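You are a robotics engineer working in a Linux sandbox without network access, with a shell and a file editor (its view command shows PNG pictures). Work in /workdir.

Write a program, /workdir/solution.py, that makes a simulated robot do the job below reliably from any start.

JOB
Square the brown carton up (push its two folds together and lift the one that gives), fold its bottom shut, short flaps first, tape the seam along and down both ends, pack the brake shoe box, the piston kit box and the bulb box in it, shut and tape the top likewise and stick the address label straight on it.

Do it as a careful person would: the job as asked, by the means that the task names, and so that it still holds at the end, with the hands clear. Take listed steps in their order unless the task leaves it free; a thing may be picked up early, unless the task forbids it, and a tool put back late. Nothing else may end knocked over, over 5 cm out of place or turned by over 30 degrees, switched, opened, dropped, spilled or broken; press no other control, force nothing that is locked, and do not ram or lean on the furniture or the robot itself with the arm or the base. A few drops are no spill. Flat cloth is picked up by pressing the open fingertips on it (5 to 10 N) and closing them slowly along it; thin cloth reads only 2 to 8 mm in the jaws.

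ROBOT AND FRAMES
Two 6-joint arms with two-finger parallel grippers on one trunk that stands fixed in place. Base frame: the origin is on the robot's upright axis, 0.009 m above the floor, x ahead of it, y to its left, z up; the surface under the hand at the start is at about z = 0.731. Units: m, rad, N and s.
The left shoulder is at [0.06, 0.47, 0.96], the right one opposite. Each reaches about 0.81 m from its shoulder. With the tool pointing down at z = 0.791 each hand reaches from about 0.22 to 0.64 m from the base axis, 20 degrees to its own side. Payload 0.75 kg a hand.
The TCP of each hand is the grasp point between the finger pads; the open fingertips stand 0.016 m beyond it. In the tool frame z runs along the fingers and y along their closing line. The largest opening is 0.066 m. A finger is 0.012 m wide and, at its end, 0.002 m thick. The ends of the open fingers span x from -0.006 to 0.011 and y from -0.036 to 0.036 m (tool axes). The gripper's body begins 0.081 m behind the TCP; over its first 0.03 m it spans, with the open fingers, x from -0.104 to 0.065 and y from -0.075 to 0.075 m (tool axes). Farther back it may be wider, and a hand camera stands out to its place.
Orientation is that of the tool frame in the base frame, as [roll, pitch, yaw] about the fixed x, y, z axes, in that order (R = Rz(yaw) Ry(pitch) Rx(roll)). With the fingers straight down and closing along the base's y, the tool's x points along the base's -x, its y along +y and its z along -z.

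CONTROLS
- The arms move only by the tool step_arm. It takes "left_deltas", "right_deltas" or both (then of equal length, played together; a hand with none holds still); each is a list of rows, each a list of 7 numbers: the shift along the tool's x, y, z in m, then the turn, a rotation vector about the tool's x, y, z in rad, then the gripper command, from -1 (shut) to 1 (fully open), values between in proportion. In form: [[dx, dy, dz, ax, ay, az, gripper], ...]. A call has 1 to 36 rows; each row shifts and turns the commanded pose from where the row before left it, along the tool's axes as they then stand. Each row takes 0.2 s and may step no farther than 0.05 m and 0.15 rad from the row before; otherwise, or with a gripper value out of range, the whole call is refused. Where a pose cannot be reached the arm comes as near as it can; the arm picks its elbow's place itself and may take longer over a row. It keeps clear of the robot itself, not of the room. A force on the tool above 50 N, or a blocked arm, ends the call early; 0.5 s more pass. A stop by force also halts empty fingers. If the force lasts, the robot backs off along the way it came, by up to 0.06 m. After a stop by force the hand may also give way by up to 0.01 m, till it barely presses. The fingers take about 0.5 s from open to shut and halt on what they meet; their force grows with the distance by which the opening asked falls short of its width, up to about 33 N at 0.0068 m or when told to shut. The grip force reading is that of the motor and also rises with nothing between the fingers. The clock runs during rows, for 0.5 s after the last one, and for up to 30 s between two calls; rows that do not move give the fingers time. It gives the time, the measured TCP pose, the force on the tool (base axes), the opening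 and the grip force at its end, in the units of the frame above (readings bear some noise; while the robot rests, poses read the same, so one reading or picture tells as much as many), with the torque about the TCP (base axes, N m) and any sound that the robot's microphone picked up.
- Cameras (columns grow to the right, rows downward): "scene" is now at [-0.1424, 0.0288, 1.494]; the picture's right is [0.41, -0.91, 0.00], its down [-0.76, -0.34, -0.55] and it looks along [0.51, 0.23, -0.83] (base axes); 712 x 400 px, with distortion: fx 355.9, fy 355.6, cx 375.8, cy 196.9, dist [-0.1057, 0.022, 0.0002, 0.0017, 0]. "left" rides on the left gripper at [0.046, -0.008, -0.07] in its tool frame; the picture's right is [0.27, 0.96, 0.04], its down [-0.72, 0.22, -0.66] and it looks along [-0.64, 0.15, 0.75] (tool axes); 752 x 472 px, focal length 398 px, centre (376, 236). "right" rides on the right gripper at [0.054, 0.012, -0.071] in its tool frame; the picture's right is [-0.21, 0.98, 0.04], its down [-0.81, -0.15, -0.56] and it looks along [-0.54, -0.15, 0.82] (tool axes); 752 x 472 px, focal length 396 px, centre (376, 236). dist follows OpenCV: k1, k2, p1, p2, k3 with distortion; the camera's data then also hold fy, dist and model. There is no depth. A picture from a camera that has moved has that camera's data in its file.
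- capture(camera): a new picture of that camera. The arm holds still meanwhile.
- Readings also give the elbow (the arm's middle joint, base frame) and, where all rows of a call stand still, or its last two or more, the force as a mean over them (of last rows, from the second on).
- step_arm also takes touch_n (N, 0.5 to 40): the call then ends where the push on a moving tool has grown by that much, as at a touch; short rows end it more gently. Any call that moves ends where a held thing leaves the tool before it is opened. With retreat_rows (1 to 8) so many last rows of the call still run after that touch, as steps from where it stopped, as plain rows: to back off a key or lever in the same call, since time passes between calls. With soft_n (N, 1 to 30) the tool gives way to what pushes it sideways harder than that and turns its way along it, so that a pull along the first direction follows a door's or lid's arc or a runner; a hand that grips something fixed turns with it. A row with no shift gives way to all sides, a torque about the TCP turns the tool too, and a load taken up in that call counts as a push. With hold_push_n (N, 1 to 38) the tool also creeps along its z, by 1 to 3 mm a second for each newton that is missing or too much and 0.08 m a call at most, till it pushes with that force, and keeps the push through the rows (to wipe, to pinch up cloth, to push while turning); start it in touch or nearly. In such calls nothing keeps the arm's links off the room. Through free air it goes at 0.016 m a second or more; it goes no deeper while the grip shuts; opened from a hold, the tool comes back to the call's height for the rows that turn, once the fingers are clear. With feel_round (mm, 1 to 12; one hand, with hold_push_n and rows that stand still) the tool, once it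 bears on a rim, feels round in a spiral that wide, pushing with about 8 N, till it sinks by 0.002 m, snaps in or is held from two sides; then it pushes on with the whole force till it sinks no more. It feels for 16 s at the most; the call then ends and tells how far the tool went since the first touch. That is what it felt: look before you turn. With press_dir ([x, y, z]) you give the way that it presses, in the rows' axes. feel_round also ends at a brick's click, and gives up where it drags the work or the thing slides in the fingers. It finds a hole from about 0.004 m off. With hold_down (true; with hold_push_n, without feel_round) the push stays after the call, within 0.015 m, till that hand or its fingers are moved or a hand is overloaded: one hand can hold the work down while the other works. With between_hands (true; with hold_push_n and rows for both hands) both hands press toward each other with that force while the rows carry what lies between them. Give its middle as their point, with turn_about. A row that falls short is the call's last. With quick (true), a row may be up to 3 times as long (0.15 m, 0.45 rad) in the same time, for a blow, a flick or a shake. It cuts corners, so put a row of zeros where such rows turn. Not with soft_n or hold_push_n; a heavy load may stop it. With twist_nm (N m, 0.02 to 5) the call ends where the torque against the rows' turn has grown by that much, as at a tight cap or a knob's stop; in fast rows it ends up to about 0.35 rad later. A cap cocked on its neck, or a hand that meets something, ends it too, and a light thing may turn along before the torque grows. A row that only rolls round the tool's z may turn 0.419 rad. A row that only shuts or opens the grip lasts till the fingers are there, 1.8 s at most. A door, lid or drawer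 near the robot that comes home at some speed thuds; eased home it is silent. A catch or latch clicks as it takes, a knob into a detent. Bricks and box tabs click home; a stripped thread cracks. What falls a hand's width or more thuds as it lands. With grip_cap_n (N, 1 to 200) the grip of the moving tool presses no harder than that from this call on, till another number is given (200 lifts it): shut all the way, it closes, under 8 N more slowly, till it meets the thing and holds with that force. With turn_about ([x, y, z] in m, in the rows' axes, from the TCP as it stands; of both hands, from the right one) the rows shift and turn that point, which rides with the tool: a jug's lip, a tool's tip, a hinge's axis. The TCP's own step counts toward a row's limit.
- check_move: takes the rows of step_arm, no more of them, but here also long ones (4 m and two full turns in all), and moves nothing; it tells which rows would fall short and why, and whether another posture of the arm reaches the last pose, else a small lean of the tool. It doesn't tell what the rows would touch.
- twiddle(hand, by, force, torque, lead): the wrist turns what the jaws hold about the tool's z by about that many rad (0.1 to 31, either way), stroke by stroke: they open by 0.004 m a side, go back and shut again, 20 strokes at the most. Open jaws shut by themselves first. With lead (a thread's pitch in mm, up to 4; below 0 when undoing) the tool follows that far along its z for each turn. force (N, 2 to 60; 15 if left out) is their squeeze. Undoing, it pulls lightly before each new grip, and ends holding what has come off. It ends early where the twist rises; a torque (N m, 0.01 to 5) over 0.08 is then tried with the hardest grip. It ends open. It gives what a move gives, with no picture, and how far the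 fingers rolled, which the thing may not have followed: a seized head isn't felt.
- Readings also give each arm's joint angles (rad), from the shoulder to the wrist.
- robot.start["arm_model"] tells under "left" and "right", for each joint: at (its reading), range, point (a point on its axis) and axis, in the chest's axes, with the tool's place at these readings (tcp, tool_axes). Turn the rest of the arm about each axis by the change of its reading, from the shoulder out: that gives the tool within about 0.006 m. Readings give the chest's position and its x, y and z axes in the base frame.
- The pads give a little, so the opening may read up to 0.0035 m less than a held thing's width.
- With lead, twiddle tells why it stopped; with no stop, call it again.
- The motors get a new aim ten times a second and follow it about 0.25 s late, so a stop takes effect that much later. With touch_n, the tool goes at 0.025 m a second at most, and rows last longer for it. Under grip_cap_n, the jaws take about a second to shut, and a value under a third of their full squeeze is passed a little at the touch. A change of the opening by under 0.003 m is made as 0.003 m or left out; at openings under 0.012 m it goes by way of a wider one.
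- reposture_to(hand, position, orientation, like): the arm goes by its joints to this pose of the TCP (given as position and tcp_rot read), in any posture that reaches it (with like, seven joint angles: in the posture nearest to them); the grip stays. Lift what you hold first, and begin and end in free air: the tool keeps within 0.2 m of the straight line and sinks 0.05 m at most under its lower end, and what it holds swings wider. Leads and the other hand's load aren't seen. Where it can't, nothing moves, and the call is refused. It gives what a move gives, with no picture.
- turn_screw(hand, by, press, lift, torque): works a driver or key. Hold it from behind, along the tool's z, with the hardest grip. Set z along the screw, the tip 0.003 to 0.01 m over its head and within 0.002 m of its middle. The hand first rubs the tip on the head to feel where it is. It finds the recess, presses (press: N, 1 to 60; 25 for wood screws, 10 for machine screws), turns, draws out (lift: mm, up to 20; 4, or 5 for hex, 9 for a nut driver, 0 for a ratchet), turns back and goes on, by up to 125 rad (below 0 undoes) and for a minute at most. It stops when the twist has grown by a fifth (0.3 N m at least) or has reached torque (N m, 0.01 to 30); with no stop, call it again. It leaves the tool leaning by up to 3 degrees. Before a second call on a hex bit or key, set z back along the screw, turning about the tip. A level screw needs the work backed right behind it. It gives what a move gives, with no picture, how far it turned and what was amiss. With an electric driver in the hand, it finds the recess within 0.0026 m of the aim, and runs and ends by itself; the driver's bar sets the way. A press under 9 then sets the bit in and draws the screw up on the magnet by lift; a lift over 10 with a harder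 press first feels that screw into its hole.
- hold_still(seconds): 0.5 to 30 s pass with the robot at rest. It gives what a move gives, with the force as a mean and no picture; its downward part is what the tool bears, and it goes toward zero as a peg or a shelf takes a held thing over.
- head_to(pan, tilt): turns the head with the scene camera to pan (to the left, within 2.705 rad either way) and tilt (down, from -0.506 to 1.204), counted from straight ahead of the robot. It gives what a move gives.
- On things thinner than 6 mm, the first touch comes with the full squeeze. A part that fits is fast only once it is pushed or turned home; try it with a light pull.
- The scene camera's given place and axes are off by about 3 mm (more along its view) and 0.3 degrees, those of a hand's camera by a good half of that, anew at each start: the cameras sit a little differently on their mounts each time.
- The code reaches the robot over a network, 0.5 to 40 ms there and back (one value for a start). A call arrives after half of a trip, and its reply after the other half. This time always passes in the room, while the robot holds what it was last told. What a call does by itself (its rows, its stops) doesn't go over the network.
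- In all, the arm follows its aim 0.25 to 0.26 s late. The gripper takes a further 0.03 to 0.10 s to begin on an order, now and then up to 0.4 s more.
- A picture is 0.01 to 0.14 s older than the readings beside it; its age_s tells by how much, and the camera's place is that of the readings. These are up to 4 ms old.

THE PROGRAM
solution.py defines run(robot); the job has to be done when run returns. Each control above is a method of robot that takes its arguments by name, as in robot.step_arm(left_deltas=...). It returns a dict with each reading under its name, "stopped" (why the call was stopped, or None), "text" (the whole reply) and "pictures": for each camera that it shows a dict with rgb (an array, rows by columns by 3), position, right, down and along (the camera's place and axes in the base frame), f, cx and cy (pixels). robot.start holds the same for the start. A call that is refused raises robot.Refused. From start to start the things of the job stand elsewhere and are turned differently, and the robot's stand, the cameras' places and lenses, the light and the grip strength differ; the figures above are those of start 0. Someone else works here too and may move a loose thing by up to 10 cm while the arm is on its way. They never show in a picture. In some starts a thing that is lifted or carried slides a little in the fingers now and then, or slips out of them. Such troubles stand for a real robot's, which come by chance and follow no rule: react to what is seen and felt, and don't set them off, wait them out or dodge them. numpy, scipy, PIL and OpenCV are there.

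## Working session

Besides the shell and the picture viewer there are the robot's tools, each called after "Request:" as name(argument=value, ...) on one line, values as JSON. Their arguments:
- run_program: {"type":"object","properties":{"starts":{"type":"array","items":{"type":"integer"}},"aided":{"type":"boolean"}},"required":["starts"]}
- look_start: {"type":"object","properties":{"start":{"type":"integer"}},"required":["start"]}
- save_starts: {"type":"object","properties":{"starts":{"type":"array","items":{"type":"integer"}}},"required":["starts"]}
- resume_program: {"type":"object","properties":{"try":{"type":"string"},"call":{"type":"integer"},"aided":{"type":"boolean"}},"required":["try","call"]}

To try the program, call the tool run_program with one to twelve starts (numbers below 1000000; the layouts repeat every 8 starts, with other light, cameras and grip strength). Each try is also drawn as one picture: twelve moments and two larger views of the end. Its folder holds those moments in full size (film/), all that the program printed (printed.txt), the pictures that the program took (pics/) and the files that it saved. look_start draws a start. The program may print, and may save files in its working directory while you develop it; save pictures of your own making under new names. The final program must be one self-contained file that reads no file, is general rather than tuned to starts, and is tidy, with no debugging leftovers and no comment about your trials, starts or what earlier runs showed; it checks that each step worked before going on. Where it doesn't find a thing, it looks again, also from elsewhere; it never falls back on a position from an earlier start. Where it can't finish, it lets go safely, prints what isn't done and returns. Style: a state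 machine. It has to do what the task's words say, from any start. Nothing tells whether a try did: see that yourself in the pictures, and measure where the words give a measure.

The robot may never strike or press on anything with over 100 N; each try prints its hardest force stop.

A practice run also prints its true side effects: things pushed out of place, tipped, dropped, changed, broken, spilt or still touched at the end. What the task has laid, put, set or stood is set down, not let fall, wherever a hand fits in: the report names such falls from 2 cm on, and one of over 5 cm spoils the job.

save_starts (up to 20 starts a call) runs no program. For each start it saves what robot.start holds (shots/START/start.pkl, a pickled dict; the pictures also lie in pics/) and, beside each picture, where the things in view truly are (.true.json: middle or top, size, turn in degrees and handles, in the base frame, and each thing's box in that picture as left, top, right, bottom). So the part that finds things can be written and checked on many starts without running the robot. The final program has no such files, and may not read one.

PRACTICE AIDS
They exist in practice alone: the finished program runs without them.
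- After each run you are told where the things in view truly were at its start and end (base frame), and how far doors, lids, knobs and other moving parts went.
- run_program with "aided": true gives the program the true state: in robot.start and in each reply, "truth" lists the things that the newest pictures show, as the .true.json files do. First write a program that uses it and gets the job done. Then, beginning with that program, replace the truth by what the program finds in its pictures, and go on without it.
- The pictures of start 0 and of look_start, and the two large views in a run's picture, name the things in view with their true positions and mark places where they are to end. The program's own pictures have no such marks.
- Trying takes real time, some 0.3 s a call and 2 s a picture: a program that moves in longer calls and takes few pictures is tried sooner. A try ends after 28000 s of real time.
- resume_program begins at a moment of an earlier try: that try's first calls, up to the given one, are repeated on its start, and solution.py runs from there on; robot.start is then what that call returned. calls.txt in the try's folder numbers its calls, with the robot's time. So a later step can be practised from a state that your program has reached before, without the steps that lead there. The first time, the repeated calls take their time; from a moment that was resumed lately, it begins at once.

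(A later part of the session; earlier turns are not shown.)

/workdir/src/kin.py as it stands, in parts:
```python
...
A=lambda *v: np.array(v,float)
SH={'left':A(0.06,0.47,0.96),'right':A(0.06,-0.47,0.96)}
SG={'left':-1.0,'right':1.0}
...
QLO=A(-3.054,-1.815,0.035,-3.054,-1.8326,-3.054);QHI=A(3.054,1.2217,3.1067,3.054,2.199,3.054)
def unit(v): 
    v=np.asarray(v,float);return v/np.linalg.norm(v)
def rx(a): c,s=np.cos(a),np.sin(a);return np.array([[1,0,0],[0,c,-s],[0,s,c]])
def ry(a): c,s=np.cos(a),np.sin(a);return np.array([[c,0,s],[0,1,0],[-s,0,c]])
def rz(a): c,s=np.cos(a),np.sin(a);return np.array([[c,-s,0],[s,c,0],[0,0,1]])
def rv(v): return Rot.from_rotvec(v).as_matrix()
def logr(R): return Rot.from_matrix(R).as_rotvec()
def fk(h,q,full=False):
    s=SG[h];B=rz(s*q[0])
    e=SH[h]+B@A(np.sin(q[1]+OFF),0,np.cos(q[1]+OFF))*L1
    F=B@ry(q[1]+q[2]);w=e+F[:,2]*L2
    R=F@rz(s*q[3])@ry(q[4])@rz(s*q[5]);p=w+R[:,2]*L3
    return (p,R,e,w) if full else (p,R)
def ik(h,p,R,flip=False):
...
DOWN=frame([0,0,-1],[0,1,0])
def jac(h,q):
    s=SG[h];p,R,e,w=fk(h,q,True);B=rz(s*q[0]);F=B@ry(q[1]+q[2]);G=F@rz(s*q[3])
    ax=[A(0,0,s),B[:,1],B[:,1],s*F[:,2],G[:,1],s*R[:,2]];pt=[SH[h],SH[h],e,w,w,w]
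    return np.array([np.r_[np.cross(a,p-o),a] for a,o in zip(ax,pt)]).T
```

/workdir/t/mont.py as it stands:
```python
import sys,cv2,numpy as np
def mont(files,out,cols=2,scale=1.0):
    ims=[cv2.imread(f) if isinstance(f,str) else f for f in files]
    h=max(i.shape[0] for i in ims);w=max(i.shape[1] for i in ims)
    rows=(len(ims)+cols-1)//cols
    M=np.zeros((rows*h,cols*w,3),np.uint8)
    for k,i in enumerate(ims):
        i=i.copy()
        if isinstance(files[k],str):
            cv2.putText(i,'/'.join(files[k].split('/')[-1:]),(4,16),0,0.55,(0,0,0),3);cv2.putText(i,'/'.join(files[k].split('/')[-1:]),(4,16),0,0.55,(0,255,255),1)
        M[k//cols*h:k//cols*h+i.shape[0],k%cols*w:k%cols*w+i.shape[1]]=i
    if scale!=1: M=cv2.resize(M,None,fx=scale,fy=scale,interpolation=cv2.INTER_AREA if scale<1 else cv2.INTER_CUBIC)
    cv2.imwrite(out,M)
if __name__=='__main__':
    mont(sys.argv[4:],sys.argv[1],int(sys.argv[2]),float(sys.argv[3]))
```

```bash
cd /workdir; python3 - <<'E'
exec(open('/workdir/src/kin.py').read())
from scipy.optimize import least_squares
for s in (0,3):
  L=pickle.load(open(f'/workdir/runs/003_start{s}/log.pkl','rb'))
  d=pickle.load(open(f'/workdir/shots/{s}/start.pkl','rb'))
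  for h in SH:
    p0=np.array(d[h+'_position']);R0=Rot.from_euler('xyz',d[h+'_tcp_rot']).as_matrix();q0=ik(h,p0,R0)
    q=np.array([np.delete(l['r'][h+'_joint angles'],2) for l in L])
    def cm(x):
        p1,R1=fk(h,q0+x[:6]);D=R1@R0.T
        P=[(p1,R1)]+[(p1+D@(l['cmd'][h][0]-p0),D@l['cmd'][h][1]) for l in L]
        out=[];qq=q0.copy();qcs=[]
        for (a,Ra),(b,Rb) in zip(P,P[1:]):
            w=logr(Ra.T@Rb)
            for t in np.linspace(0,1,9)[1:]:
                qc=ik(h,a+(b-a)*t,Ra@rv(w*t))
                qq=np.clip(qq,qc+x[12:18]-x[6:12],qc+x[12:18]+x[6:12])
            out.append(qq);qcs.append(qc)
        return np.array(out),np.array(qcs)
    r=least_squares(lambda x:(cm(x)[0]-q).ravel(),np.r_[np.zeros(6),np.ones(6)*.01,np.zeros(6)],loss='soft_l1',f_scale=0.002,max_nfev=15)
    print(s,h,'init',r.x[:6]*1000,'dead',r.x[6:12]*1000,'bias',r.x[12:]*1000,'res',np.std(r.fun.reshape(-1,6),0)*1000)
    print('   ',fk(h,q0+r.x[:6])[0]-p0,logr(DOWN.T@fk(h,q0+r.x[:6])[1]))
    e=q-cm(r.x)[1]
    F=np.array([l['r'][h+'_force'] for l in L]);T=np.array([l['r'][h+'_wrist_torque'] for l in L])
    # F = pinv(Jv^T) K e
    Js=[jac(h,qq) for qq in q]
    for name,Ms in (('pinv',[np.linalg.pinv(J[:3].T) for J in Js]),('inv6',[np.linalg.inv(J.T)[:3] for J in Js]),('inv3',[np.c_[np.linalg.inv(J[:3,:3].T),np.zeros((3,3))] for J in Js])):
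        X=np.vstack([np.c_[M*ee,M] for M,ee in zip(Ms,e)]);c=np.linalg.lstsq(X,F.ravel(),rcond=None)[0];print('   ',name,c.round(1),np.std(X@c-F.ravel()).round(2),np.std(F).round(2))
    if s==0 and h=='right':
        for i in range(14): print(np.round(e[i]*1000).astype(int),np.round(r.fun.reshape(-1,6)[i]*1000).astype(int),F[i],T[i],(Js[i][:3].T@F[i]).round(2)[:3],(Js[i][3:].T@T[i]).round(2)[3:])
E
```

```text
0 left init [104.568  -16.12     4.3378  -2.1048  -4.7606   1.6173] dead [ 2.9797 13.7788  8.9819 -3.5073  6.7483  5.7091] bias [-101.7513   13.4047    1.1065    2.239     1.4078    1.0022] res [6.4175 7.2651 3.732  5.5701 4.1776 4.3907]
    [-0.0303 -0.03    0.0054] [ 0.0001 -0.0048  0.1038]
    pinv [119.2  68.2 302.6  95.3  82.5  -0.   11.6  -0.3   0.2   1.1   0.5  -0. ] 2.26 4.8
    inv6 [ 68.3  76.1 101.2   1.2 -12.7  -7.9   6.8  -0.5   0.3  -0.    0.2   0.2] 1.87 4.8
    inv3 [ 88.3  48.8 136.3   0.   -0.   -0.    9.1  -0.2   0.5   0.    0.    0. ] 2.61 4.8
0 right init [-33.0927 -18.3944  -1.8138  -2.1876  -2.0687   0.4842] dead [ 4.0527 16.7265  9.8406  5.3634  4.8803  5.0382] bias [36.1103 19.2341  6.4053 -1.9109 -3.1192  0.9135] res [2.1948 4.0291 2.7445 3.4404 3.928  4.5125]
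    [ 0.0103 -0.0095  0.0081] [-0.0051 -0.0089  0.0341]
    pinv [ 10.6  60.5 410.9  37.3  59.4   0.   -0.8  -1.   -1.7   0.8  -0.2   0. ] 2.61 6.18
    inv6 [ 30.4  95.3 119.4  17.7 -18.8  -2.1  -0.6  -1.7  -0.9  -0.5  -0.3  -0.6] 1.71 6.18
    inv3 [  5.1  40.4 204.8  -0.    0.   -0.   -0.2  -0.3  -1.    0.    0.    0. ] 2.98 6.18
[40  4 -4 -9 -4  4] [ 1 -1  0  1 -4  2] [1.7 1.4 2.7] [-0.11 -0.13 -0.19] [ 0.27 -0.87 -1.13] [-0.05 -0.24  0.06]
[38  4 -4 -5 -2  2] [ 3 -1  0 -3 -6  4] [1.3 1.6 3.8] [-0.12 -0.17 -0.15] [ 0.4  -1.29 -1.33] [-0.07 -0.25  0.  ]
[30 38 17 -8  4  8] [ 3 -2 -1  1 -2 -2] [ 0.7 -1.2 -5.4] [-0.11  0.17  0.15] [-0.59  2.23  1.66] [-0.09  0.23  0.02]
[40 36 -3  2 -3 -7] [ 1  0 -1  2 -5  3] [10.6  1.8  3. ] [ 0.11 -0.23 -0.06] [-0.44  0.26 -2.89] [ 0.08 -0.25 -0.01]
[30 33 -7 -2 -1 -6] [ 2  3  3  6 -7  2] [10.1  2.   2.4] [ 0.1  -0.21 -0.04] [-0.6   0.35 -2.81] [ 0.05 -0.23 -0.02]
[ 38  -4  -1 -20   8  26] [ -6   7  -2  12  -6 -20] [ 2.  -0.2  3.7] [-0.1   0.18  0.05] [-0.61 -1.57 -1.79] [-0.01  0.21  0.01]
[42 25 17 -1 -4 11] [-1  8 -1  4 -4 -5] [-1.8  0.8 -5.2] [ 0.05 -0.2  -0.11] [0.41 1.63 1.99] [ 0.07 -0.22  0.03]
[40 25 12 -1  1  5] [ 1  8  4  4 -9  1] [ 1.   0.4 -5.4] [ 0.04 -0.11 -0.05] [0.05 1.82 1.33] [ 0.05 -0.12  0.01]
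[ 32  29  -2 -12   6  -2] [ 0  7 -1  5 -5 -3] [ 9.9 -0.5  1.8] [-0.04  0.09  0.15] [-1.49  0.24 -2.82] [-0.08  0.16 -0.06]
[39 22 18 -2 -6 -1] [ 1 13 -2  5 -2 -3] [ 0.   0.7 -5.1] [ 0.05 -0.22 -0.16] [0.19 1.26 1.52] [ 0.11 -0.25 -0.01]
[31  1 15  7 -5 -4] [ 1  1  1 -4 -3  0] [-6.5 -3.8 -5.1] [ 0.12 -0.17  0.01] [-0.05  0.9   3.28] [ 0.03 -0.21 -0.02]
[38  2 12 -4  8  5] [ 2  0  5 -3 -6  1] [-7.3 -2.3 -5. ] [-0.12  0.04  0.  ] [0.84 0.81 3.19] [-0.09  0.08 -0.01]
[37  0 20  5 -9  9] [ 3  2 -4 -1  1 -3] [-11.8  -2.6  -2.7] [ 0.08 -0.15 -0.08] [1.1  0.99 3.9 ] [ 0.06 -0.18  0.02]
[37  2 18  5 -7  9] [ 3  0 -2 -1 -1 -3] [-11.8  -2.   -3.4] [ 0.08 -0.19 -0.12] [1.34 1.3  4.06] [ 0.05 -0.23  0.04]
3 left init [-64.2506  -7.4356  -2.0151  -4.7282  -3.4496   4.4242] dead [ 3.6146 12.9051  9.8157  3.5638  4.8926  5.3932] bias [66.7027  8.3547  6.8841  0.6104  2.1701 -1.1083] res [2.6796 5.0651 4.0526 3.4897 4.0106 4.8163]
    [0.0093 0.0203 0.0031] [-0.0026 -0.0016 -0.068 ]
    pinv [ 65.   53.2 302.2  10.9  75.2   0.   -5.9   0.5  -1.4   3.4   1.    0. ] 2.34 4.96
    inv6 [ 46.9  70.7 114.3  -1.1 -26.8  -2.1  -3.5  -0.2  -0.4   0.2   0.    0.3] 1.94 4.96
    inv3 [ 69.   37.  148.7   0.    0.    0.   -4.5   0.2  -0.4   0.    0.    0. ] 2.77 4.96
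3 right init [-39.4543  -8.2534 -31.6631  -1.2732  13.3544   0.6801] dead [ 2.9021 17.2646  8.682   4.9806  4.4951  3.3811] bias [39.8614 16.5169  8.6646 -1.7269 -2.5696 -1.0326] res [2.7291 4.9495 4.4068 3.0584 3.9085 4.1689]
    [ 0.018  -0.0106  0.013 ] [-0.0215 -0.0122  0.0391]
    pinv [ 26.8  60.6 345.9  52.3  92.6   0.   -1.9  -0.8  -2.2   1.5  -0.   -0. ] 2.64 5.27
    inv6 [ 39.4  88.4  71.4  56.   -9.4 -14.2  -1.1  -1.4  -0.9  -1.   -0.4  -0.7] 2.36 5.27
    inv3 [ 16.5  42.  150.8  -0.    0.    0.   -0.7  -0.3  -1.1   0.    0.    0. ] 2.99 5.27
```

```bash
cd /workdir; cat > src/mot0.py <<'E'
DEAD=A(0.0035,0.015,0.0095,0.004,0.005,0.004)
def ik_near(h,p,R,q0):
    best=None
    for f in (False,True):
        q=ik(h,p,R,f)
        if q is None: return None
        c=np.abs(q-q0).sum()+20*(np.maximum(QLO-q,0)+np.maximum(q-QHI,0)).sum()
        if best is None or c<best[0]: best=(c,q)
    return best[1]
def interp(a,b,t): return a[0]+(b[0]-a[0])*t,a[1]@rv(logr(a[1].T@b[1])*t)
class Bot:
    def __init__(s,robot):
        s.robot=robot;s.take(robot.start);s.cmd={h:s.q[h].copy() for h in SH};s.g={h:1.0 for h in SH};s.log=[]
    def take(s,r):
        s.r=r;s.q={}
        for h in SH:
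            q=np.delete(r[h+'_joint angles'],2);s.q[h]=q
    def play(s,paths,**kw):
        rows={}
        for h,Q in paths.items():
            lead=s.cmd[h]-s.q[h];prev=s.q[h];P=fk(h,s.cmd[h]);out=[]
            for q in Q:
                d=q-prev;prev=q
                lead=np.clip(lead+d*DEAD/0.001,-DEAD,DEAD)
                N=fk(h,q+lead)
                out.append([*map(float,P[1].T@(N[0]-P[0])),*map(float,logr(P[1].T@N[1])),s.g[h]]);P=N
            rows[h]=(out,lead,q)
        n=len(out)
        for i in range(0,n,36):
            s.take(s.robot.step_arm(**{h+'_deltas':rows[h][0][i:i+36] for h in rows},**kw))
            if s.r['stopped']: print('STOP',s.r['stopped']);break
        for h in rows: s.cmd[h]=s.q[h]+rows[h][1]
    def joints(s,hold=0,v=0.03,**t):
        qs={h:ik_near(h,*t[h],s.q[h]) for h in t}
        n=max(max(np.linalg.norm(t[h][0]-fk(h,s.q[h])[0])/v,np.abs(qs[h]-s.q[h]).max()/0.08,np.linalg.norm(logr(t[h][1].T@fk(h,s.q[h])[1]))/0.09) for h in t)
        n=int(np.ceil(n))+1;T=list(np.arange(1,n)/(n-0.7))+[1]*(1+hold)
        s.play({h:[s.q[h]+(qs[h]-s.q[h])*x for x in T] for h in t})
        return qs
    def shot(s,cam,tag=''):
        c=s.robot.capture(camera=cam);p=c['pictures'][cam]
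        s.log.append(dict(cam=cam,tag=tag,pic=p,q=dict(s.q),r={k:v for k,v in s.r.items() if k!='pictures'},truth=c.get('truth')));return p
E
cat > exp/e3.py <<'E'
def run(robot):
    b=Bot(robot);T={t['name']:t for t in robot.start['truth']}
    c=np.array(T['brown carton']['centre']);yaw=np.radians(T['brown carton']['yaw']);u=A(np.cos(yaw),np.sin(yaw),0);c=c+u*0.075
    cam={}
    for h in SH:
        P=robot.start['pictures'][h];p,R=fk(h,b.q[h]);cam[h]=(R.T@(P['position']-p),R.T@P['along'],R.T@P['down'])
    park={'left':(A(0.35,0.45,1.08),DOWN),'right':(A(0.3,-0.55,1.08),DOWN)}
    b.joints(**park);robot.head_to(pan=0,tilt=0.85);b.shot('scene')
    rng=np.random.default_rng(1)
    for h in SH:
        b.g[h]=-0.9
        s=-SG[h]
        for i in range(14):
            while 1:
                R=rx(-s*rng.uniform(-0.2,1.3))@ry(rng.uniform(-0.5,0.5))@rz(rng.uniform(-2.4,2.4))@DOWN
                d=R@unit(cam[h][1]-0.2*cam[h][2]);p=c+A(0,s*0.05,0)-d*rng.uniform(0.3,0.42)-R@cam[h][0]
                q=ik_near(h,p,R,b.q[h])
                if q is not None and (q>QLO+0.2).all() and (q<QHI-0.2).all() and q[2]>0.6 and q[4]>0.3 and p[2]>0.9 and 0.28<p[0]<0.5 and d[2]<-0.6 and fk(h,q,True)[3][0]<0.55: break
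            b.joints(hold=i%3,**{h:(p,R)})
            print(h,i%3,np.round((b.q[h]-q)*1000),np.round((fk(h,b.q[h])[0]-p)*1000,1))
            b.take(robot.hold_still(seconds=0.5))
            b.shot(h)
            if i%3==0: b.shot('scene',h)
        b.joints(**{h:park[h]})
    pickle.dump(b.log,open('log.pkl','wb'))
E
cat src/kin.py src/mot0.py exp/e3.py > solution.py
```

```text
(no output)
```

Request:
run_program(starts=[0,3], aided=true)

```text
start 0: the program ran to its end; ended at 186 s after 101 calls; force stops 0; side effects: none; picture: runs/004_start0/film.png
truly, at the start (base frame, m): brown carton middle [0.451, -0.078, 0.733], turned -102.0 degrees; brake shoe box middle [0.369, 0.165, 0.751], turned -101.0 degrees; brown carton inside top [0.407, -0.068, 0.81], turned -102.0 degrees; piston kit box middle [0.481, 0.194, 0.752], turned -119.0 degrees; bulb box middle [0.538, 0.12, 0.749], turned -104.0 degrees; address label middle [0.648, 0.125, 0.806], turned -102.0 degrees; brown carton back bottom flap middle [0.333, -0.205, 0.742], turned to 0.0 degrees (shut 90.0, open 0.0); brown carton back wall middle [0.42, -0.224, 0.742], turned to 178.0 degrees (shut 90.0, open 0.0); brown carton front bottom flap middle [0.364, -0.059, 0.733], turned to 0.0 degrees (shut 90.0, open 0.0); brown carton left bottom flap middle [0.375, -0.025, 0.74], turned to 0.0 degrees (shut 90.0, open 0.0); brown carton left wall middle [0.459, -0.043, 0.74], turned to 2.0 degrees (shut 90.0, open 0.0); brown carton back top flap middle [0.506, -0.243, 0.742], turned to 0.0 degrees (shut 90.0, open 0.0); brown carton front top flap middle [0.538, -0.096, 0.733], turned to 0.0 degrees (shut 90.0, open 0.0); brown carton left top flap middle [0.542, -0.061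, 0.74], turned to 0.0 degrees (shut 90.0, open 0.0); label feeder middle [0.674, 0.12, 0.769], turned -102.0 degrees; red tape gun middle [0.403, -0.457, 0.76], turned -69.0 degrees
truly, at the end (base frame, m): brake shoe box middle [0.369, 0.165, 0.751], turned -101.0 degrees; brown carton inside top [0.407, -0.068, 0.81], turned -102.0 degrees; piston kit box middle [0.481, 0.194, 0.752], turned -119.0 degrees; bulb box middle [0.538, 0.12, 0.749], turned -104.0 degrees; address label middle [0.648, 0.125, 0.806], turned -102.0 degrees; red tape gun middle [0.403, -0.457, 0.76], turned -69.0 degrees; folded pink t-shirt middle [0.268, -0.782, 0.76], turned -101.0 degrees; folded pink t-shirt middle [0.263, -0.79, 0.74], turned -104.0 degrees
truly, parts that move: brown carton back bottom flap turns from 90 (shut) to 0 (open) degrees: 0 at the start, 0 to 0 on the way, 0 at the end; brown carton back wall turns from 90 (shut) to 0 (open) degrees: 178 at the start, 178 to 178 on the way, 178 at the end; brown carton front bottom flap turns from 90 (shut) to 0 (open) degrees: 0 at the start, 0 to 0 on the way, 0 at the end; brown carton left bottom flap turns from 90 (shut) to 0 (open) degrees: 0 at the start, 0 to 0 on the way, 0 at the end; brown carton left wall turns from 90 (shut) to 0 (open) degrees: 2 at the start, 2 to 2 on the way, 2 at the end; brown carton back top flap turns from 90 (shut) to 0 (open) degrees: 0 at the start, 0 to 0 on the way, 0 at the end; brown carton front top flap turns from 90 (shut) to 0 (open) degrees: 0 at the start, 0 to 0 on the way, 0 at the end; brown carton left top flap turns from 90 (shut) to 0 (open) degrees: 0 at the start, 0 to 0 on the way, 0 at the end
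left 0 [  3.  17. -19. -15.   5.   6.] [ 2.5 -0.6 -4.7]
left 1 [-1.  8. -4. -3.  3. -3.] [ 0.9  0.4 -2.9]
left 2 [-5.  3. 13.  6. -2.  0.] [ 0.6  2.  -5.2]
left 0 [ -3. -12.   0.   4.  -3.  -2.] [1.6 0.3 7. ]
left 1 [ 4.  7.  2. -7.  9. -0.] [-3.5  0.  -6.5]
left 2 [  1.  -2.  -2.  34.  -2. -31.] [ 1.5 -0.   2.2]
left 0 [ -2.   6. -16.   7.  11.  -2.] [ 0.7 -0.8  2.7]
left 1 [  6.   2.   5. -13.  -6.  11.] [-1.  -0.3 -2. ]
left 2 [-3. -2. -2. 12.  3. -6.] [ 0.5 -1.   3.1]
left 0 [ 4. 11. -4. -5. 11.  2.] [-1.2  0.3 -4. ]
left 1 [-3. -0.  8. 13.  3. -5.] [-0.5  0.7 -0.5]
left 2 [ 2. -1. -2. -6. -8. -2.] [ 1.1 -1.   2. ]
left 0 [-1.  3.  2. -4.  7. 11.] [-1.8  1.1 -1.8]
left 1 [ 1. -0.  4. -8. -6.  4.] [ 0.8  0.4 -1.9]
right 0 [  1.  16.  -7. -17.   5.  -4.] [ 2.8 -0.3 -4.7]
right 1 [ -2.  -9.  22.   6. -11.   8.] [-1.7 -1.2 -2.1]
right 2 [ -0.   3.   2.   6.   1. -10.] [-1.  -0.  -1.9]
right 0 [-4. -3. -1. -8.  1.  2.] [ 2.9 -1.5  2.7]
right 1 [  0.  11.  10.  16.   9. -15.] [-1.3  2.4 -1.9]
right 2 [-3.  1. -2. -4.  0.  4.] [ 0.3 -1.3 -0.5]
right 0 [  2.   1.  -2. -11.  -0.   6.] [ 0.7 -1.  -1. ]
right 1 [ 0.  6.  0. -4. -1.  1.] [ 0.6 -0.5 -2.3]
right 2 [-1.  2. -5. 13.  8. -2.] [0.3 2.2 1.7]
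right 0 [ -2. -12.   9.   4.  -3. -14.] [-1.7 -0.4  0.2]
right 1 [  3.   6.   0. -13.   4.  15.] [-0.2 -0.9 -2.2]
right 2 [ 3.  4. -2. -6.  7.  2.] [-0.5 -0.4 -1.1]
right 0 [ -8.  24.   1.  15.  21. -18.] [-0.2  0.5 -1.9]
right 1 [  1.  25. -28. -20.  16.   7.] [ 3.3 -1.7 -5.5]

start 3: the program ran to its end; ended at 190 s after 103 calls; force stops 0; side effects: none; picture: runs/004_start3/film.png
truly, at the start (base frame, m): brown carton middle [0.428, 0.043, 0.735], turned -87.0 degrees; brake shoe box middle [0.302, 0.265, 0.755], turned -77.0 degrees; brown carton inside top [0.383, 0.041, 0.811], turned -87.0 degrees; piston kit box middle [0.388, 0.317, 0.757], turned -77.0 degrees; bulb box middle [0.465, 0.276, 0.753], turned -92.0 degrees; address label middle [0.573, 0.283, 0.808], turned -82.0 degrees; label feeder middle [0.598, 0.287, 0.77], turned -82.0 degrees; brown carton left bottom flap middle [0.341, 0.074, 0.741], turned to 0.0 degrees (shut 90.0, open 0.0); brown carton front bottom flap middle [0.339, 0.038, 0.735], turned to 0.0 degrees (shut 90.0, open 0.0); brown carton back bottom flap middle [0.348, -0.111, 0.744], turned to 0.0 degrees (shut 90.0, open 0.0); brown carton left wall middle [0.426, 0.078, 0.741], turned to 2.0 degrees (shut 90.0, open 0.0); brown carton back wall middle [0.436, -0.106, 0.744], turned to 178.0 degrees (shut 90.0, open 0.0); brown carton left top flap middle [0.511, 0.083, 0.741], turned to 0.0 degrees (shut 90.0, open 0.0); brown carton front top flap middle [0.517, 0.048, 0.735], turned to 0.0 degrees (shut 90.0, open 0.0); brown carton back top flap middle [0.525, -0.101, 0.744], turned to 0.0 degrees (shut 90.0, open 0.0)
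truly, at the end (base frame, m): brown carton middle [0.428, 0.043, 0.735], turned -87.0 degrees; brake shoe box middle [0.302, 0.265, 0.755], turned -77.0 degrees; brown carton inside top [0.383, 0.041, 0.811], turned -87.0 degrees; piston kit box middle [0.388, 0.317, 0.757], turned -77.0 degrees; bulb box middle [0.465, 0.276, 0.753], turned -92.0 degrees; address label middle [0.573, 0.283, 0.808], turned -82.0 degrees; folded pink t-shirt middle [0.388, -0.679, 0.762], turned -89.0 degrees; folded pink t-shirt middle [0.384, -0.688, 0.742], turned -92.0 degrees; label feeder middle [0.598, 0.287, 0.77], turned -82.0 degrees
truly, parts that move: brown carton left bottom flap turns from 90 (shut) to 0 (open) degrees: 0 at the start, 0 to 0 on the way, 0 at the end; brown carton front bottom flap turns from 90 (shut) to 0 (open) degrees: 0 at the start, 0 to 0 on the way, 0 at the end; brown carton back bottom flap turns from 90 (shut) to 0 (open) degrees: 0 at the start, 0 to 0 on the way, 0 at the end; brown carton left wall turns from 90 (shut) to 0 (open) degrees: 2 at the start, 2 to 2 on the way, 2 at the end; brown carton back wall turns from 90 (shut) to 0 (open) degrees: 178 at the start, 178 to 178 on the way, 178 at the end; brown carton left top flap turns from 90 (shut) to 0 (open) degrees: 0 at the start, 0 to 0 on the way, 0 at the end; brown carton front top flap turns from 90 (shut) to 0 (open) degrees: 0 at the start, 0 to 0 on the way, 0 at the end; brown carton back top flap turns from 90 (shut) to 0 (open) degrees: 0 at the start, 0 to 0 on the way, 0 at the end
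left 0 [  1.  14.  -6. -30.  11.  22.] [ 2.6  0.5 -4.7]
left 1 [-2.  3. -5.  8.  3. -4.] [-0.1 -0.9  0.2]
left 2 [-1.  7.  1.  5.  3. -7.] [-0.1 -0.1 -3. ]
left 0 [  0.  -9.   1.   3. -11.  -4.] [ 2.  -1.   4.4]
left 1 [ -2.   2.  -3. -21.  14.  20.] [-1.6  0.8 -1.5]
left 2 [ 4. -3. -2. 12.  0. -9.] [ 0.5 -1.3  2.2]
left 0 [ 1.  4.  2. -4.  2. -2.] [-0.3  0.9 -3.3]
left 1 [-3.  3.  8. 13. -1. -8.] [-0.8  0.4 -3.1]
left 2 [  2.  -1.  -3. -15.   4.   6.] [0.8 1.  1.2]
left 0 [ 3.  2. -3. -3.  2.  8.] [-0.3 -0.8 -0.1]
left 1 [-1.  0. -3. -0. -0. -2.] [ 0.8 -0.3  0.8]
left 2 [ -4.   7.   5.  13.   1. -12.] [-0.6 -0.2 -2.6]
left 0 [  4.   3.  -2. -22.  -1.  10.] [ 0.1 -0.1 -1.3]
left 1 [ 0. -1. -7. -2.  1. 11.] [ 1.1 -0.9  2.7]
right 0 [  5.  11. -20. -14.   9.   9.] [ 1.8 -0.  -1.3]
right 1 [-1.  1.  7.  7.  0. -8.] [-1.5 -0.7 -2.1]
right 2 [-3. -4.  2. 10.  3. -6.] [-0.1 -0.1  2.5]
right 0 [  2.  19. -21. -12.  14.   1.] [ 2.1  0.5 -3.2]
right 1 [-0. 12. 10.  3. -7. -2.] [-0.7  0.  -9.5]
right 2 [-11.  -6.   1.  15.  24.  -7.] [-1.4 -1.2  5.5]
right 0 [  3.  -2.  -9. -15.  -1.  11.] [ 2.  -0.6  1.5]
right 1 [  5.   2.  -3. -11.  -1.   8.] [-0.1  1.3  0.2]
right 2 [-4.  9. -5.  9.  5.  3.] [ 0.4 -0.4 -2.6]
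right 0 [ -0.  -4.  13.  21.   3. -29.] [-2.1  0.1 -0.3]
right 1 [-5. -1. -2. -3.  7.  3.] [ 0.2 -1.5  0.8]
right 2 [  2.  22. -36.  -7.  18.  12.] [ 2.2  1.3 -1.9]
right 0 [ -5.  12.  12.  12.   2. -10.] [-1.9 -1.9 -8. ]
right 1 [  8.  -1.  -2. -14.  -6.   9.] [0.4 1.5 0.7]
```

```bash
cd /workdir; cat > src/vis0.py <<'E'
def cam_axes(c): return np.array([c['right'],c['down'],c['along']])
def project(c,P):
    X=(np.atleast_2d(P)-c['position'])@cam_axes(c).T
    z=np.maximum(X[:,2],1e-3);x,y=X[:,0]/z,X[:,1]/z
    if 'dist' in c:
        k1,k2,p1,p2,k3=c['dist'];r=np.minimum(x*x+y*y,3.0);k=1+r*(k1+r*(k2+r*k3))
        x,y=x*k+2*p1*x*y+p2*(r+2*x*x),y*k+p1*(r+2*y*y)+2*p2*x*y
    return np.c_[c['f']*x+c['cx'],c.get('fy',c['f'])*y+c['cy']]
def rays(c,uv):
    uv=np.atleast_2d(uv).astype(float)
    x0,y0=(uv[:,0]-c['cx'])/c['f'],(uv[:,1]-c['cy'])/c.get('fy',c['f']);x,y=x0,y0
    if 'dist' in c:
        k1,k2,p1,p2,k3=c['dist']
        for _ in range(12):
            r=x*x+y*y;k=1+r*(k1+r*(k2+r*k3))
            x,y=(x0-2*p1*x*y-p2*(r+2*x*x))/k,(y0-p1*(r+2*y*y)-2*p2*x*y)/k
    return np.c_[x,y,np.ones(len(x))]@cam_axes(c)
def on_plane(c,uv,z):
    d=rays(c,uv);return c['position']+d*((z-c['position'][2])/d[:,2])[:,None]
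E
python3 - <<'E'
exec(open('src/kin.py').read());exec(open('src/vis0.py').read())
import sys;sys.path.insert(0,'t')
from mont import *
L=pickle.load(open('runs/004_start0/log.pkl','rb'))
c=A(0.451,-0.0775,0.733);yaw=np.radians(-102.2);u=A(np.cos(yaw),np.sin(yaw),0);v=A(-u[1],u[0],0)
P=np.array([c+u*a+v*b+A(0,0,z) for a,b,z in [(-.11,-.122,.006),(.04,-.122,.011),(.04,-.126,.011),(.26,-.126,.011),(.26,.126,.011),(.04,.126,.011),(.04,.122,.011),(-.11,.122,.006)]])
ims=[]
for l in [l for l in L if l['cam']!='scene'][0:28:3][:9]:
    im=l['pic']['rgb'][...,::-1].copy();cv2.polylines(im,[project(l['pic'],P).astype(np.int32)],True,(0,255,0),1);ims.append(im)
mont(ims,'t/a.png',3,0.65)
E
```

```text
(no output)
```

View /workdir/t/a.png

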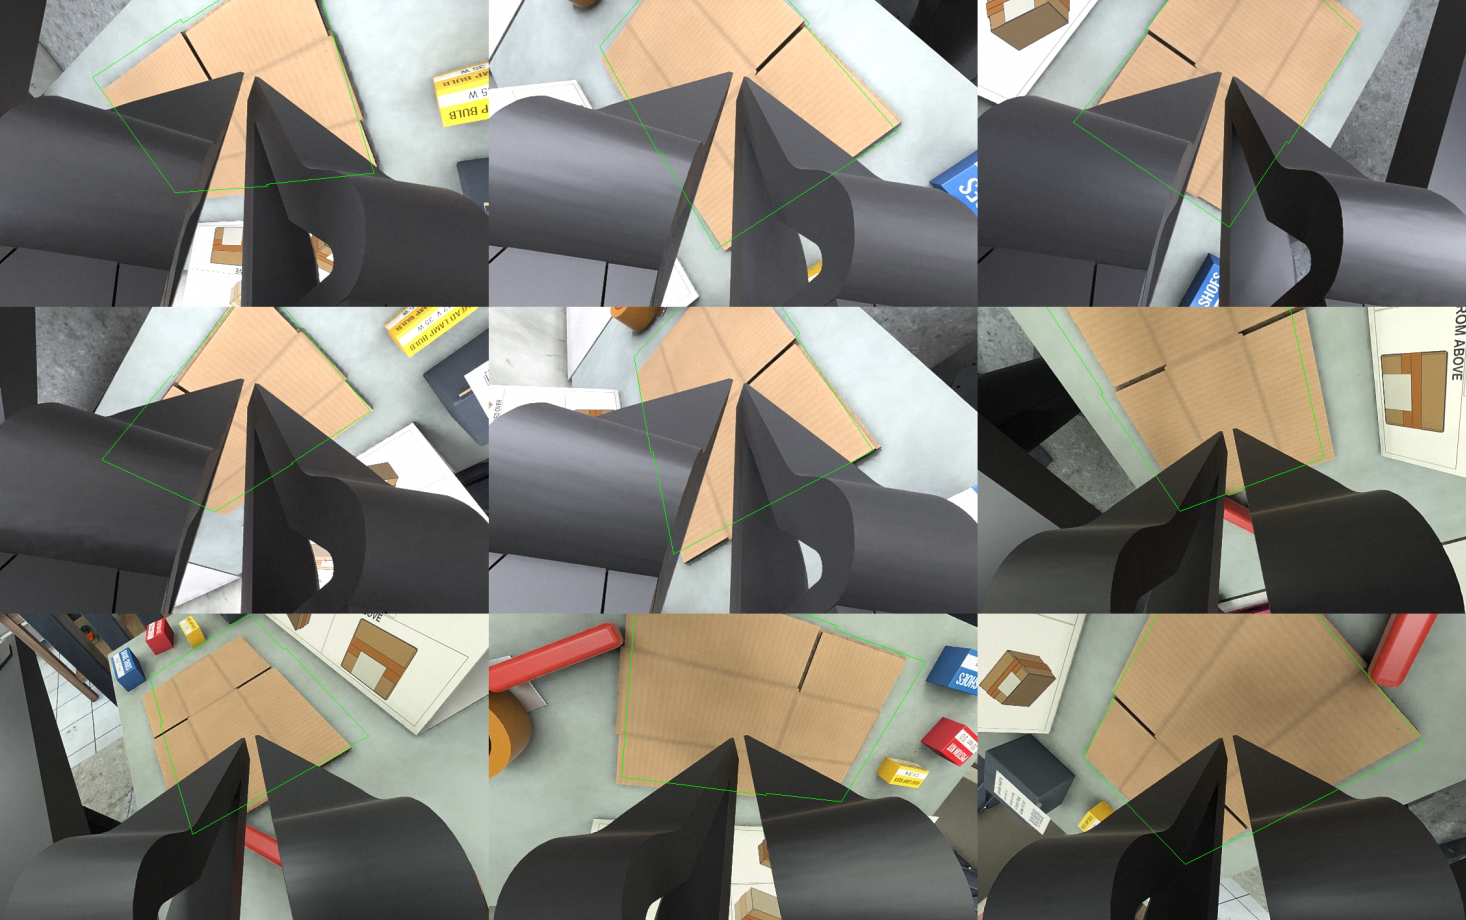

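```bash
cd /workdir; cat >> src/vis0.py <<'E'
from scipy.optimize import least_squares
from scipy.ndimage import map_coordinates
CUBE=np.array([[a,b,c] for a in(-1,1) for b in(-1,1) for c in(-1,1)],float)
def slab(o,R,lo,hi):
    lo,hi=np.array(lo,float),np.array(hi,float)
    return o+((lo+hi)/2+CUBE*(hi-lo)/2)@R.T
def outline(cam,parts,step=4.0):
    """samples on the outline of a union of convex parts: vertex pairs, weights, outward normals"""
    hulls=[];I=[];J=[];T=[];N=[];U=[];K=[];base=0
    for k,V in enumerate(parts):
        if ((V-cam['position'])@cam['along']).min()<0.01: base+=len(V);continue
        uv=project(cam,V);ix=cv2.convexHull(uv.astype(np.float32),returnPoints=False).ravel()
        a,b=uv[ix],uv[np.roll(ix,-1)];d=b-a;L=np.linalg.norm(d,axis=1)+1e-9;n=np.c_[d[:,1],-d[:,0]]/L[:,None]
        n*=np.sign(((a+b)/2-uv.mean(0))[L.argmax()]@n[L.argmax()])
        hulls.append((n[L>1e-3],(n*a).sum(1)[L>1e-3]))
        for e in np.nonzero(L>1.5)[0]:
            m=int(min(80,max(1,L[e]/step)));t=(np.arange(m)+.5)/m
            I.append(np.full(m,base+ix[e]));J.append(np.full(m,base+ix[(e+1)%len(ix)]));T.append(t);N.append(np.tile(n[e],(m,1)))
        base+=len(V)
    if not I: return None
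    I,J,T,N=map(np.concatenate,(I,J,T,N));V=np.vstack(parts);U=project(cam,V[I]+(V[J]-V[I])*T[:,None])
    H,W=cam['rgb'].shape[:2];ok=(U[:,0]>3)&(U[:,0]<W-4)&(U[:,1]>3)&(U[:,1]<H-4)
    for off in (0.4,2.5):
        for n,c in hulls: ok&=((U+N*off)@n.T-c).max(1)>0
    return I[ok],J[ok],T[ok],N[ok],U[ok]
def seek(img,blind,U,N,reach,contrast):
    s=np.arange(-reach-3,reach+3.01,0.5);P=U[:,None]+N[:,None]*s[None,:,None]
    xy=[P[...,1]-0.5,P[...,0]-0.5]
    v=map_coordinates(img,xy,order=1,mode='nearest');b=map_coordinates(blind,xy,order=0,cval=1)
    g=sum(v[:,6-k:len(s)-6-k]-v[:,6+k:len(s)-6+k] for k in (1,2,3,4))/4
    hid=sum(b[:,6+k:len(s)-6+k] for k in range(-6,7))>0
    d=s[6:-6];sc=np.where(hid,0,np.minimum(g,contrast*3)+0.2*g)*(1-0.4*(d/reach)**2)
    k=np.clip(sc.argmax(1),1,len(d)-2);r=np.arange(len(U))
    for _ in range(4): k=np.clip(k+(g[r,k+1]>g[r,k]).astype(int)-(g[r,k-1]>g[r,k]),1,len(d)-2)
    a,m,c=g[r,k-1],g[r,k],g[r,k+1]
    return d[k]+0.25*np.clip((a-c)/np.minimum(a-2*m+c,-1e-9),-1,1),(m>contrast)&~hid[r,k]
CL,CW,CH,TH,FL=0.22,0.15,0.101,0.004,0.075
def carton_parts(o,R,sq,bot=(0,0,0,0),top=(0,0,0,0),g=(0.1265,0.1215,0.002,0.003)):
    """o: middle of front wall's inner face; R: x toward the right wall, y inward, z to the top. order front,right,back,left"""
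    w=A(np.cos(sq),np.sin(sq),0)*CW;a=A(-CL/2,0,0);b=-a;C=[a,b,b+w,a+w];out=[]
    for i in range(4):
        p,q=C[i],C[(i+1)%4];n=np.linalg.norm(q-p);x=(q-p)/n;M=R@np.column_stack([x,A(-x[1],x[0],0),A(0,0,1)]);p=o+R@p
        hh=CH/2-TH*(i%2);out.append(slab(p,M,(0,-TH,-hh),(n,0,hh)))
        for s,ang in((-1,bot[i]),(1,top[i])):
            out.append(slab(p+M[:,2]*s*hh-M[:,1]*TH/2,M@rx(-s*ang),(g[2+i%2],-TH/2,0),(n-g[2+i%2],TH/2,s*(g[i%2]-hh))))
    return out
E
cat > t/cal1.py <<'E'
exec(open('src/kin.py').read());exec(open('src/vis0.py').read())
import sys;sys.path.insert(0,'t')
from mont import *
L=pickle.load(open(sys.argv[1]+'/log.pkl','rb'))
T={t['name']:t for l in L for t in l['truth']}
cs=np.array([T[n]['centre'] for n in T if n.startswith('brown carton') and 'centre' in T[n]])
u=np.mean([np.subtract(T['brown carton back '+a]['centre'],T['brown carton left '+a]['centre']) for a in('wall','top flap','bottom flap')],0);u[2]=0;u=unit(u)
R=np.column_stack([u,A(0,0,1),np.cross(u,A(0,0,1))]);o=A(*T['brown carton']['centre'])+A(0,0,0.0024)
parts=carton_parts(o,R,np.radians(2))
bx=[]
for n in ('brake shoe box','piston kit box','bulb box'):
    t=T[n];bx.append(slab(A(*t['centre']),rz(np.radians(t['yaw'])),-A(*t['size'])/2,A(*t['size'])/2))
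def moved(c,x,tcp):
    D=rv(x[3:]);c=dict(c);c['position']=tcp+x[:3]+D@(c['position']-tcp)
    for k in('right','down','along'): c[k]=D@c[k]
    return c
ims=[];res=[]
for l in L:
    c=l['pic'];h=l['cam'];im=cv2.GaussianBlur(c['rgb'].astype(np.float32),(0,0),0.7)
    br=(im[...,0]-im[...,2])/(im.sum(2)+30)
    blind=((im.sum(2)<np.percentile(im.sum(2),85)*0.55)&(br<0.06)).astype(np.uint8);blind=cv2.morphologyEx(blind,cv2.MORPH_OPEN,np.ones((9,9)))
    tcp,Rt=fk(h,l['q'][h]) if h!='scene' else (c['position'],np.eye(3))
    x=np.zeros(6);V=np.vstack(parts)
    for reach in ((50,40,25,15,8,4,3) if h!='scene' else (8,4,3)):
        I,J,t,N,U=outline(moved(c,x,tcp),parts);d,ok=seek(br,blind,U,N,reach,0.04)
        P=(V[I]+(V[J]-V[I])*t[:,None])[ok];G=(U+N*d[:,None])[ok];N=N[ok]
        r=least_squares(lambda x:np.r_[((project(moved(c,x,tcp),P)-G)*N).sum(1)/(reach/3),x[:3]/0.01,x[3:]/0.1],x,loss='cauchy',x_scale=0.01);x=r.x
    sd=np.sqrt(np.diag(np.linalg.inv(r.jac.T@r.jac)))
    print(h[0],ok.sum(),np.median(abs(r.fun)).round(2),'dp',(x[:3]*1000).round(1),'dr',np.degrees(x[3:]).round(1),'tool',np.degrees(Rt.T@x[3:]).round(1),'sd',(sd[:3]*1000).max().round(1),np.degrees(sd[3:]).max().round(1),'dq',np.degrees(np.linalg.solve(jac(h,l['q'][h]),x)).round(1) if h!='scene' else '',l['q'].get(h,A(0)).round(1))
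    if h!='scene': res.append((h,l['q'][h],x,r.jac.T@r.jac))
    im=c['rgb'][...,::-1].copy()
    for p,k in zip(U,ok): cv2.circle(im,(int(p[0]),int(p[1])),1,(0,255,0) if k else (0,0,255),-1)
    ims.append(im)
pickle.dump(res,open(sys.argv[1]+'/cal.pkl','wb'))
mont(ims[0:18:3],'t/a.png',3,0.65)
E
python3 t/cal1.py runs/004_start0
```

```text
s 130 0.17 dp [-2.2  7.1 -1.6] dr [-0.6 -0.1  0.4] tool [-0.6 -0.1  0.4] sd 8.7 0.5 dq  [0.]
l 149 0.19 dp [-2.1  1.2  2.1] dr [ 0.3 -0.3 -3.3] tool [-0.2  1.3  3.1] sd 3.6 0.6 dq [ 0.2  0.5 -1.4 -0.6  2.  -2.5] [ 0.7  0.7  0.9  0.4  1.6 -0.3]
s 130 0.17 dp [-2.5  6.7 -1.7] dr [-0.6 -0.1  0.4] tool [-0.6 -0.1  0.4] sd 8.6 0.4 dq  [0.]
l 177 0.23 dp [-4.2  2.3 -0.3] dr [ 0.8 -0.6 -2.6] tool [-0.7  0.5  2.7] sd 2.7 0.7 dq [ 0.5 -1.1  2.1 -0.8 -0.8 -2. ] [ 1.   0.7  0.9 -0.1  1.5 -0.4]
l 128 0.15 dp [-2.8  0.7  0.2] dr [-0.3 -1.9 -3.2] tool [-1.   0.3  3.6] sd 3.2 0.6 dq [ 0.2  0.2 -0.6 -0.4  1.1 -3.1] [0.7 0.6 1.1 0.8 1.4 1. ]
l 152 0.09 dp [-4.4  0.4  0. ] dr [-0.6 -2.1 -3.2] tool [-0.9  0.4  3.8] sd 1.6 0.3 dq [ 0.3 -0.1  0.  -0.4  0.8 -3.4] [0.7 0.7 1.  0.8 1.3 0.8]
s 130 0.17 dp [-2.6  7.1 -1.8] dr [-0.6 -0.1  0.4] tool [-0.6 -0.1  0.4] sd 8.7 0.5 dq  [0.]
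l 116 0.13 dp [ 2.1 -0.1  2.7] dr [ 0.3 -1.  -3.1] tool [-1.3  0.8  2.9] sd 3.2 0.8 dq [-0.8  0.3 -1.   3.3  1.9 -6.3] [1.  0.4 1.5 0.5 0.4 2. ]
l 182 0.13 dp [ 0.8 -3.9  5.6] dr [-0.4 -2.8 -2.6] tool [-0.8  2.   3.1] sd 0.8 0.2 dq [-0.5  0.2 -0.4 -3.8  2.   0.3] [0.9 0.3 2.  2.7 0.3 0.1]
l 122 0.12 dp [ 7.8 -3.3 -0.7] dr [ 1.2 -0.6 -3.1] tool [-1.6 -1.3  2.7] sd 3.6 0.7 dq [-0.5  3.8 -7.2 -0.9  5.  -1. ] [0.7 0.6 1.  0.6 1.  2.3]
s 130 0.19 dp [-2.7  6.5 -1.8] dr [-0.6 -0.1  0.4] tool [-0.6 -0.1  0.4] sd 8.6 0.4 dq  [0.]
l 191 0.3 dp [-2.3  0.6  3.4] dr [ 1.  -0.4 -3.2] tool [0.  0.5 3.3] sd 2.1 0.3 dq [ 0.2 -0.2 -0.5  0.2  1.2 -3.3] [ 1.1  0.3  1.6 -0.1  0.9  0.3]
l 136 0.4 dp [-5.7  2.5 -7.2] dr [-1.  -1.4 -3.6] tool [0.5 0.5 3.9] sd 2.0 0.2 dq [ 0.  -0.1  1.7  0.3 -0.5 -4.9] [ 0.5  0.5  1.5  0.7  1.2 -0.8]
l 140 0.25 dp [-0.6  3.4  1.5] dr [ 0.9 -0.  -3.1] tool [-0.   0.6  3.1] sd 4.9 0.8 dq [-0.1 -0.3  0.1 -0.2  0.8 -3.2] [ 1.   0.4  1.3 -0.1  1.4 -0.3]
s 130 0.17 dp [-2.4  6.7 -1.6] dr [-0.6 -0.1  0.4] tool [-0.6 -0.1  0.4] sd 8.6 0.5 dq  [0.]
l 101 0.07 dp [ 0.7 -3.8  0.7] dr [ 0.  -1.9 -3. ] tool [-1.7 -0.2  3.1] sd 3.2 0.6 dq [ 0.1  1.5 -3.  -1.3  2.1 -1.2] [0.5 0.6 1.3 1.2 1.1 1.4]
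l 107 0.09 dp [1.  0.6 1.1] dr [ 0.8 -1.6 -2.7] tool [-0.4 -0.3  3.2] sd 6.9 1.3 dq [-0.2  0.5 -1.3 -0.   1.3 -3.1] [0.9 0.7 0.8 0.3 1.1 2.3]
l 157 0.19 dp [-4.2  0.1  0.6] dr [-1.3 -2.3 -3.1] tool [-0.4  1.6  3.7] sd 0.9 0.2 dq [-0.   0.4 -0.4 -0.4  1.7 -3.5] [0.5 0.5 1.7 1.3 1.1 0.1]
s 130 0.18 dp [-2.5  6.7 -1.7] dr [-0.6 -0.1  0.4] tool [-0.6 -0.1  0.4] sd 8.6 0.4 dq  [0.]
l 157 0.11 dp [-3.3  2.7 -1.6] dr [-0.6 -1.6 -3.4] tool [-0.5  0.5  3.7] sd 1.1 0.2 dq [-0.  -0.4  0.9  0.1  0.3 -4. ] [0.7 0.5 1.2 0.7 1.3 0.7]
r 141 0.15 dp [-2.4 -2.4 -3.2] dr [ 0.4  3.  -0.3] tool [ 2.9  0.7 -0. ] sd 2.7 0.6 dq [-0.9  0.2 -0.4  2.9  1.  -1.5] [ 1.   0.5  1.2 -0.4  1.4  2.5]
s 122 0.17 dp [-2.2  6.5 -1.2] dr [-0.6 -0.1  0.4] tool [-0.6 -0.1  0.4] sd 8.6 0.4 dq  [0.]
r 142 0.07 dp [-9.9 -0.   1.2] dr [1.6 0.9 0.5] tool [ 1.5  1.2 -0.3] sd 2.4 0.5 dq [ 0.  -2.3  3.6  1.8 -1.7 -0.2] [ 0.7  0.5  1.  -0.1  1.5  2.7]
r 183 0.12 dp [-0.1 -1.3  1.1] dr [ 0.8  2.1 -0.9] tool [1.3 1.4 1.5] sd 0.9 0.2 dq [-1.   0.2 -0.7  2.6  1.4 -1.2] [ 0.8  0.1  1.8 -0.   0.9  1.8]
r 154 0.11 dp [-1.1 -4.3 -3.1] dr [-0.   3.2 -0.8] tool [3.3 0.5 0.2] sd 1.1 0.2 dq [-1.2  0.2 -0.6  3.2  1.1 -2. ] [ 1.1  0.4  1.4 -0.5  1.3  2.6]
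s 107 0.25 dp [-2.7  8.6 -2.1] dr [-0.7 -0.1  0.4] tool [-0.7 -0.1  0.4] sd 9.7 0.5 dq  [0.]
r 173 0.14 dp [ 7.9 -8.4  7.6] dr [ 1.8 -1.9 -2.5] tool [-2.2  2.8  0.4] sd 1.0 0.2 dq [-1.7  0.3 -0.3  2.7  0.8 -1.2] [-0.5 -0.1  2.4  1.2  1.2  1. ]
r 177 0.17 dp [ 5.5 -4.2  8.6] dr [ 2.2 -1.5 -2.1] tool [-2.1  2.7  0.5] sd 1.9 0.4 dq [-1.3 -0.6  0.4  3.   0.3 -1.4] [-0.1  0.2  2.1  1.1  1.2  1.1]
r 190 0.3 dp [ 3.1 -3.1  5.6] dr [ 3.4  1.2 -0.1] tool [-2.7  2.3 -0.8] sd 1.1 0.2 dq [-1.7  0.2 -0.5  3.2  0.9 -1.8] [0.4 0.6 1.1 0.4 1.7 0.7]
s 130 0.17 dp [-2.  8. -2.] dr [-0.6 -0.1  0.4] tool [-0.6 -0.1  0.4] sd 9.0 0.5 dq  [0.]
r 190 0.17 dp [1.2 1.7 3.9] dr [ 2.4  1.4 -0.5] tool [-2.7  0.5  0.6] sd 1.0 0.2 dq [-1.4  0.2 -0.6  2.9  0.7 -1.5] [0.5 0.  1.8 0.2 1.3 0.2]
r 170 0.2 dp [1.1 1.  8.5] dr [ 3.  -0.7 -1.2] tool [ 2.8 -1.7  0.5] sd 1.1 0.2 dq [-1.1 -0.8  0.4  3.1  0.2 -1.2] [ 0.   0.3  1.6  0.5  1.3 -2.4]
r 177 0.21 dp [ 5.7 -1.3  7.1] dr [ 2.6 -0.6 -0.8] tool [-2.6  0.2  0.9] sd 1.9 0.4 dq [-2.3  0.4 -0.4  3.1  1.2 -2.5] [ 0.1 -0.5  2.5  0.8  1.   0.2]
s 130 0.17 dp [-2.5  8.3 -2.3] dr [-0.7 -0.1  0.4] tool [-0.7 -0.1  0.4] sd 9.1 0.5 dq  [0.]
r 186 0.16 dp [-0.5 -2.3  1.3] dr [ 1.7  1.6 -1.3] tool [-0.3 -1.8  1.9] sd 1.4 0.3 dq [-1.4 -0.3 -0.3  3.7  0.7 -2.3] [ 0.6 -0.   2.2 -0.2  0.7 -1.6]
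r 167 0.2 dp [-2.7 -5.7 -2.6] dr [ 0.   2.9 -0.6] tool [2.6 1.2 0.3] sd 1.3 0.2 dq [-1.  -0.4  0.3  2.9  0.6 -1.7] [ 1.2  0.3  1.5 -0.5  1.2  2.4]
r 175 0.13 dp [ 8.6 -7.   7.2] dr [ 2.3 -1.8 -2.2] tool [-3.6  0.6  0.1] sd 1.2 0.2 dq [-2.   0.5 -0.3  2.7  1.  -1.8] [-0.3 -0.1  2.4  1.1  1.3  0.2]
s 130 0.18 dp [-2.6  7.5 -2.1] dr [-0.6 -0.1  0.4] tool [-0.6 -0.1  0.4] sd 8.9 0.5 dq  [0.]
r 139 0.16 dp [ 0.1 -5.   2.4] dr [2.7 2.2 0.4] tool [ 1.9  2.8 -0.6] sd 1.7 0.4 dq [-1.7 -0.6  0.9  3.3  0.2 -1.8] [0.6 0.8 0.7 0.1 1.7 2.1]
```

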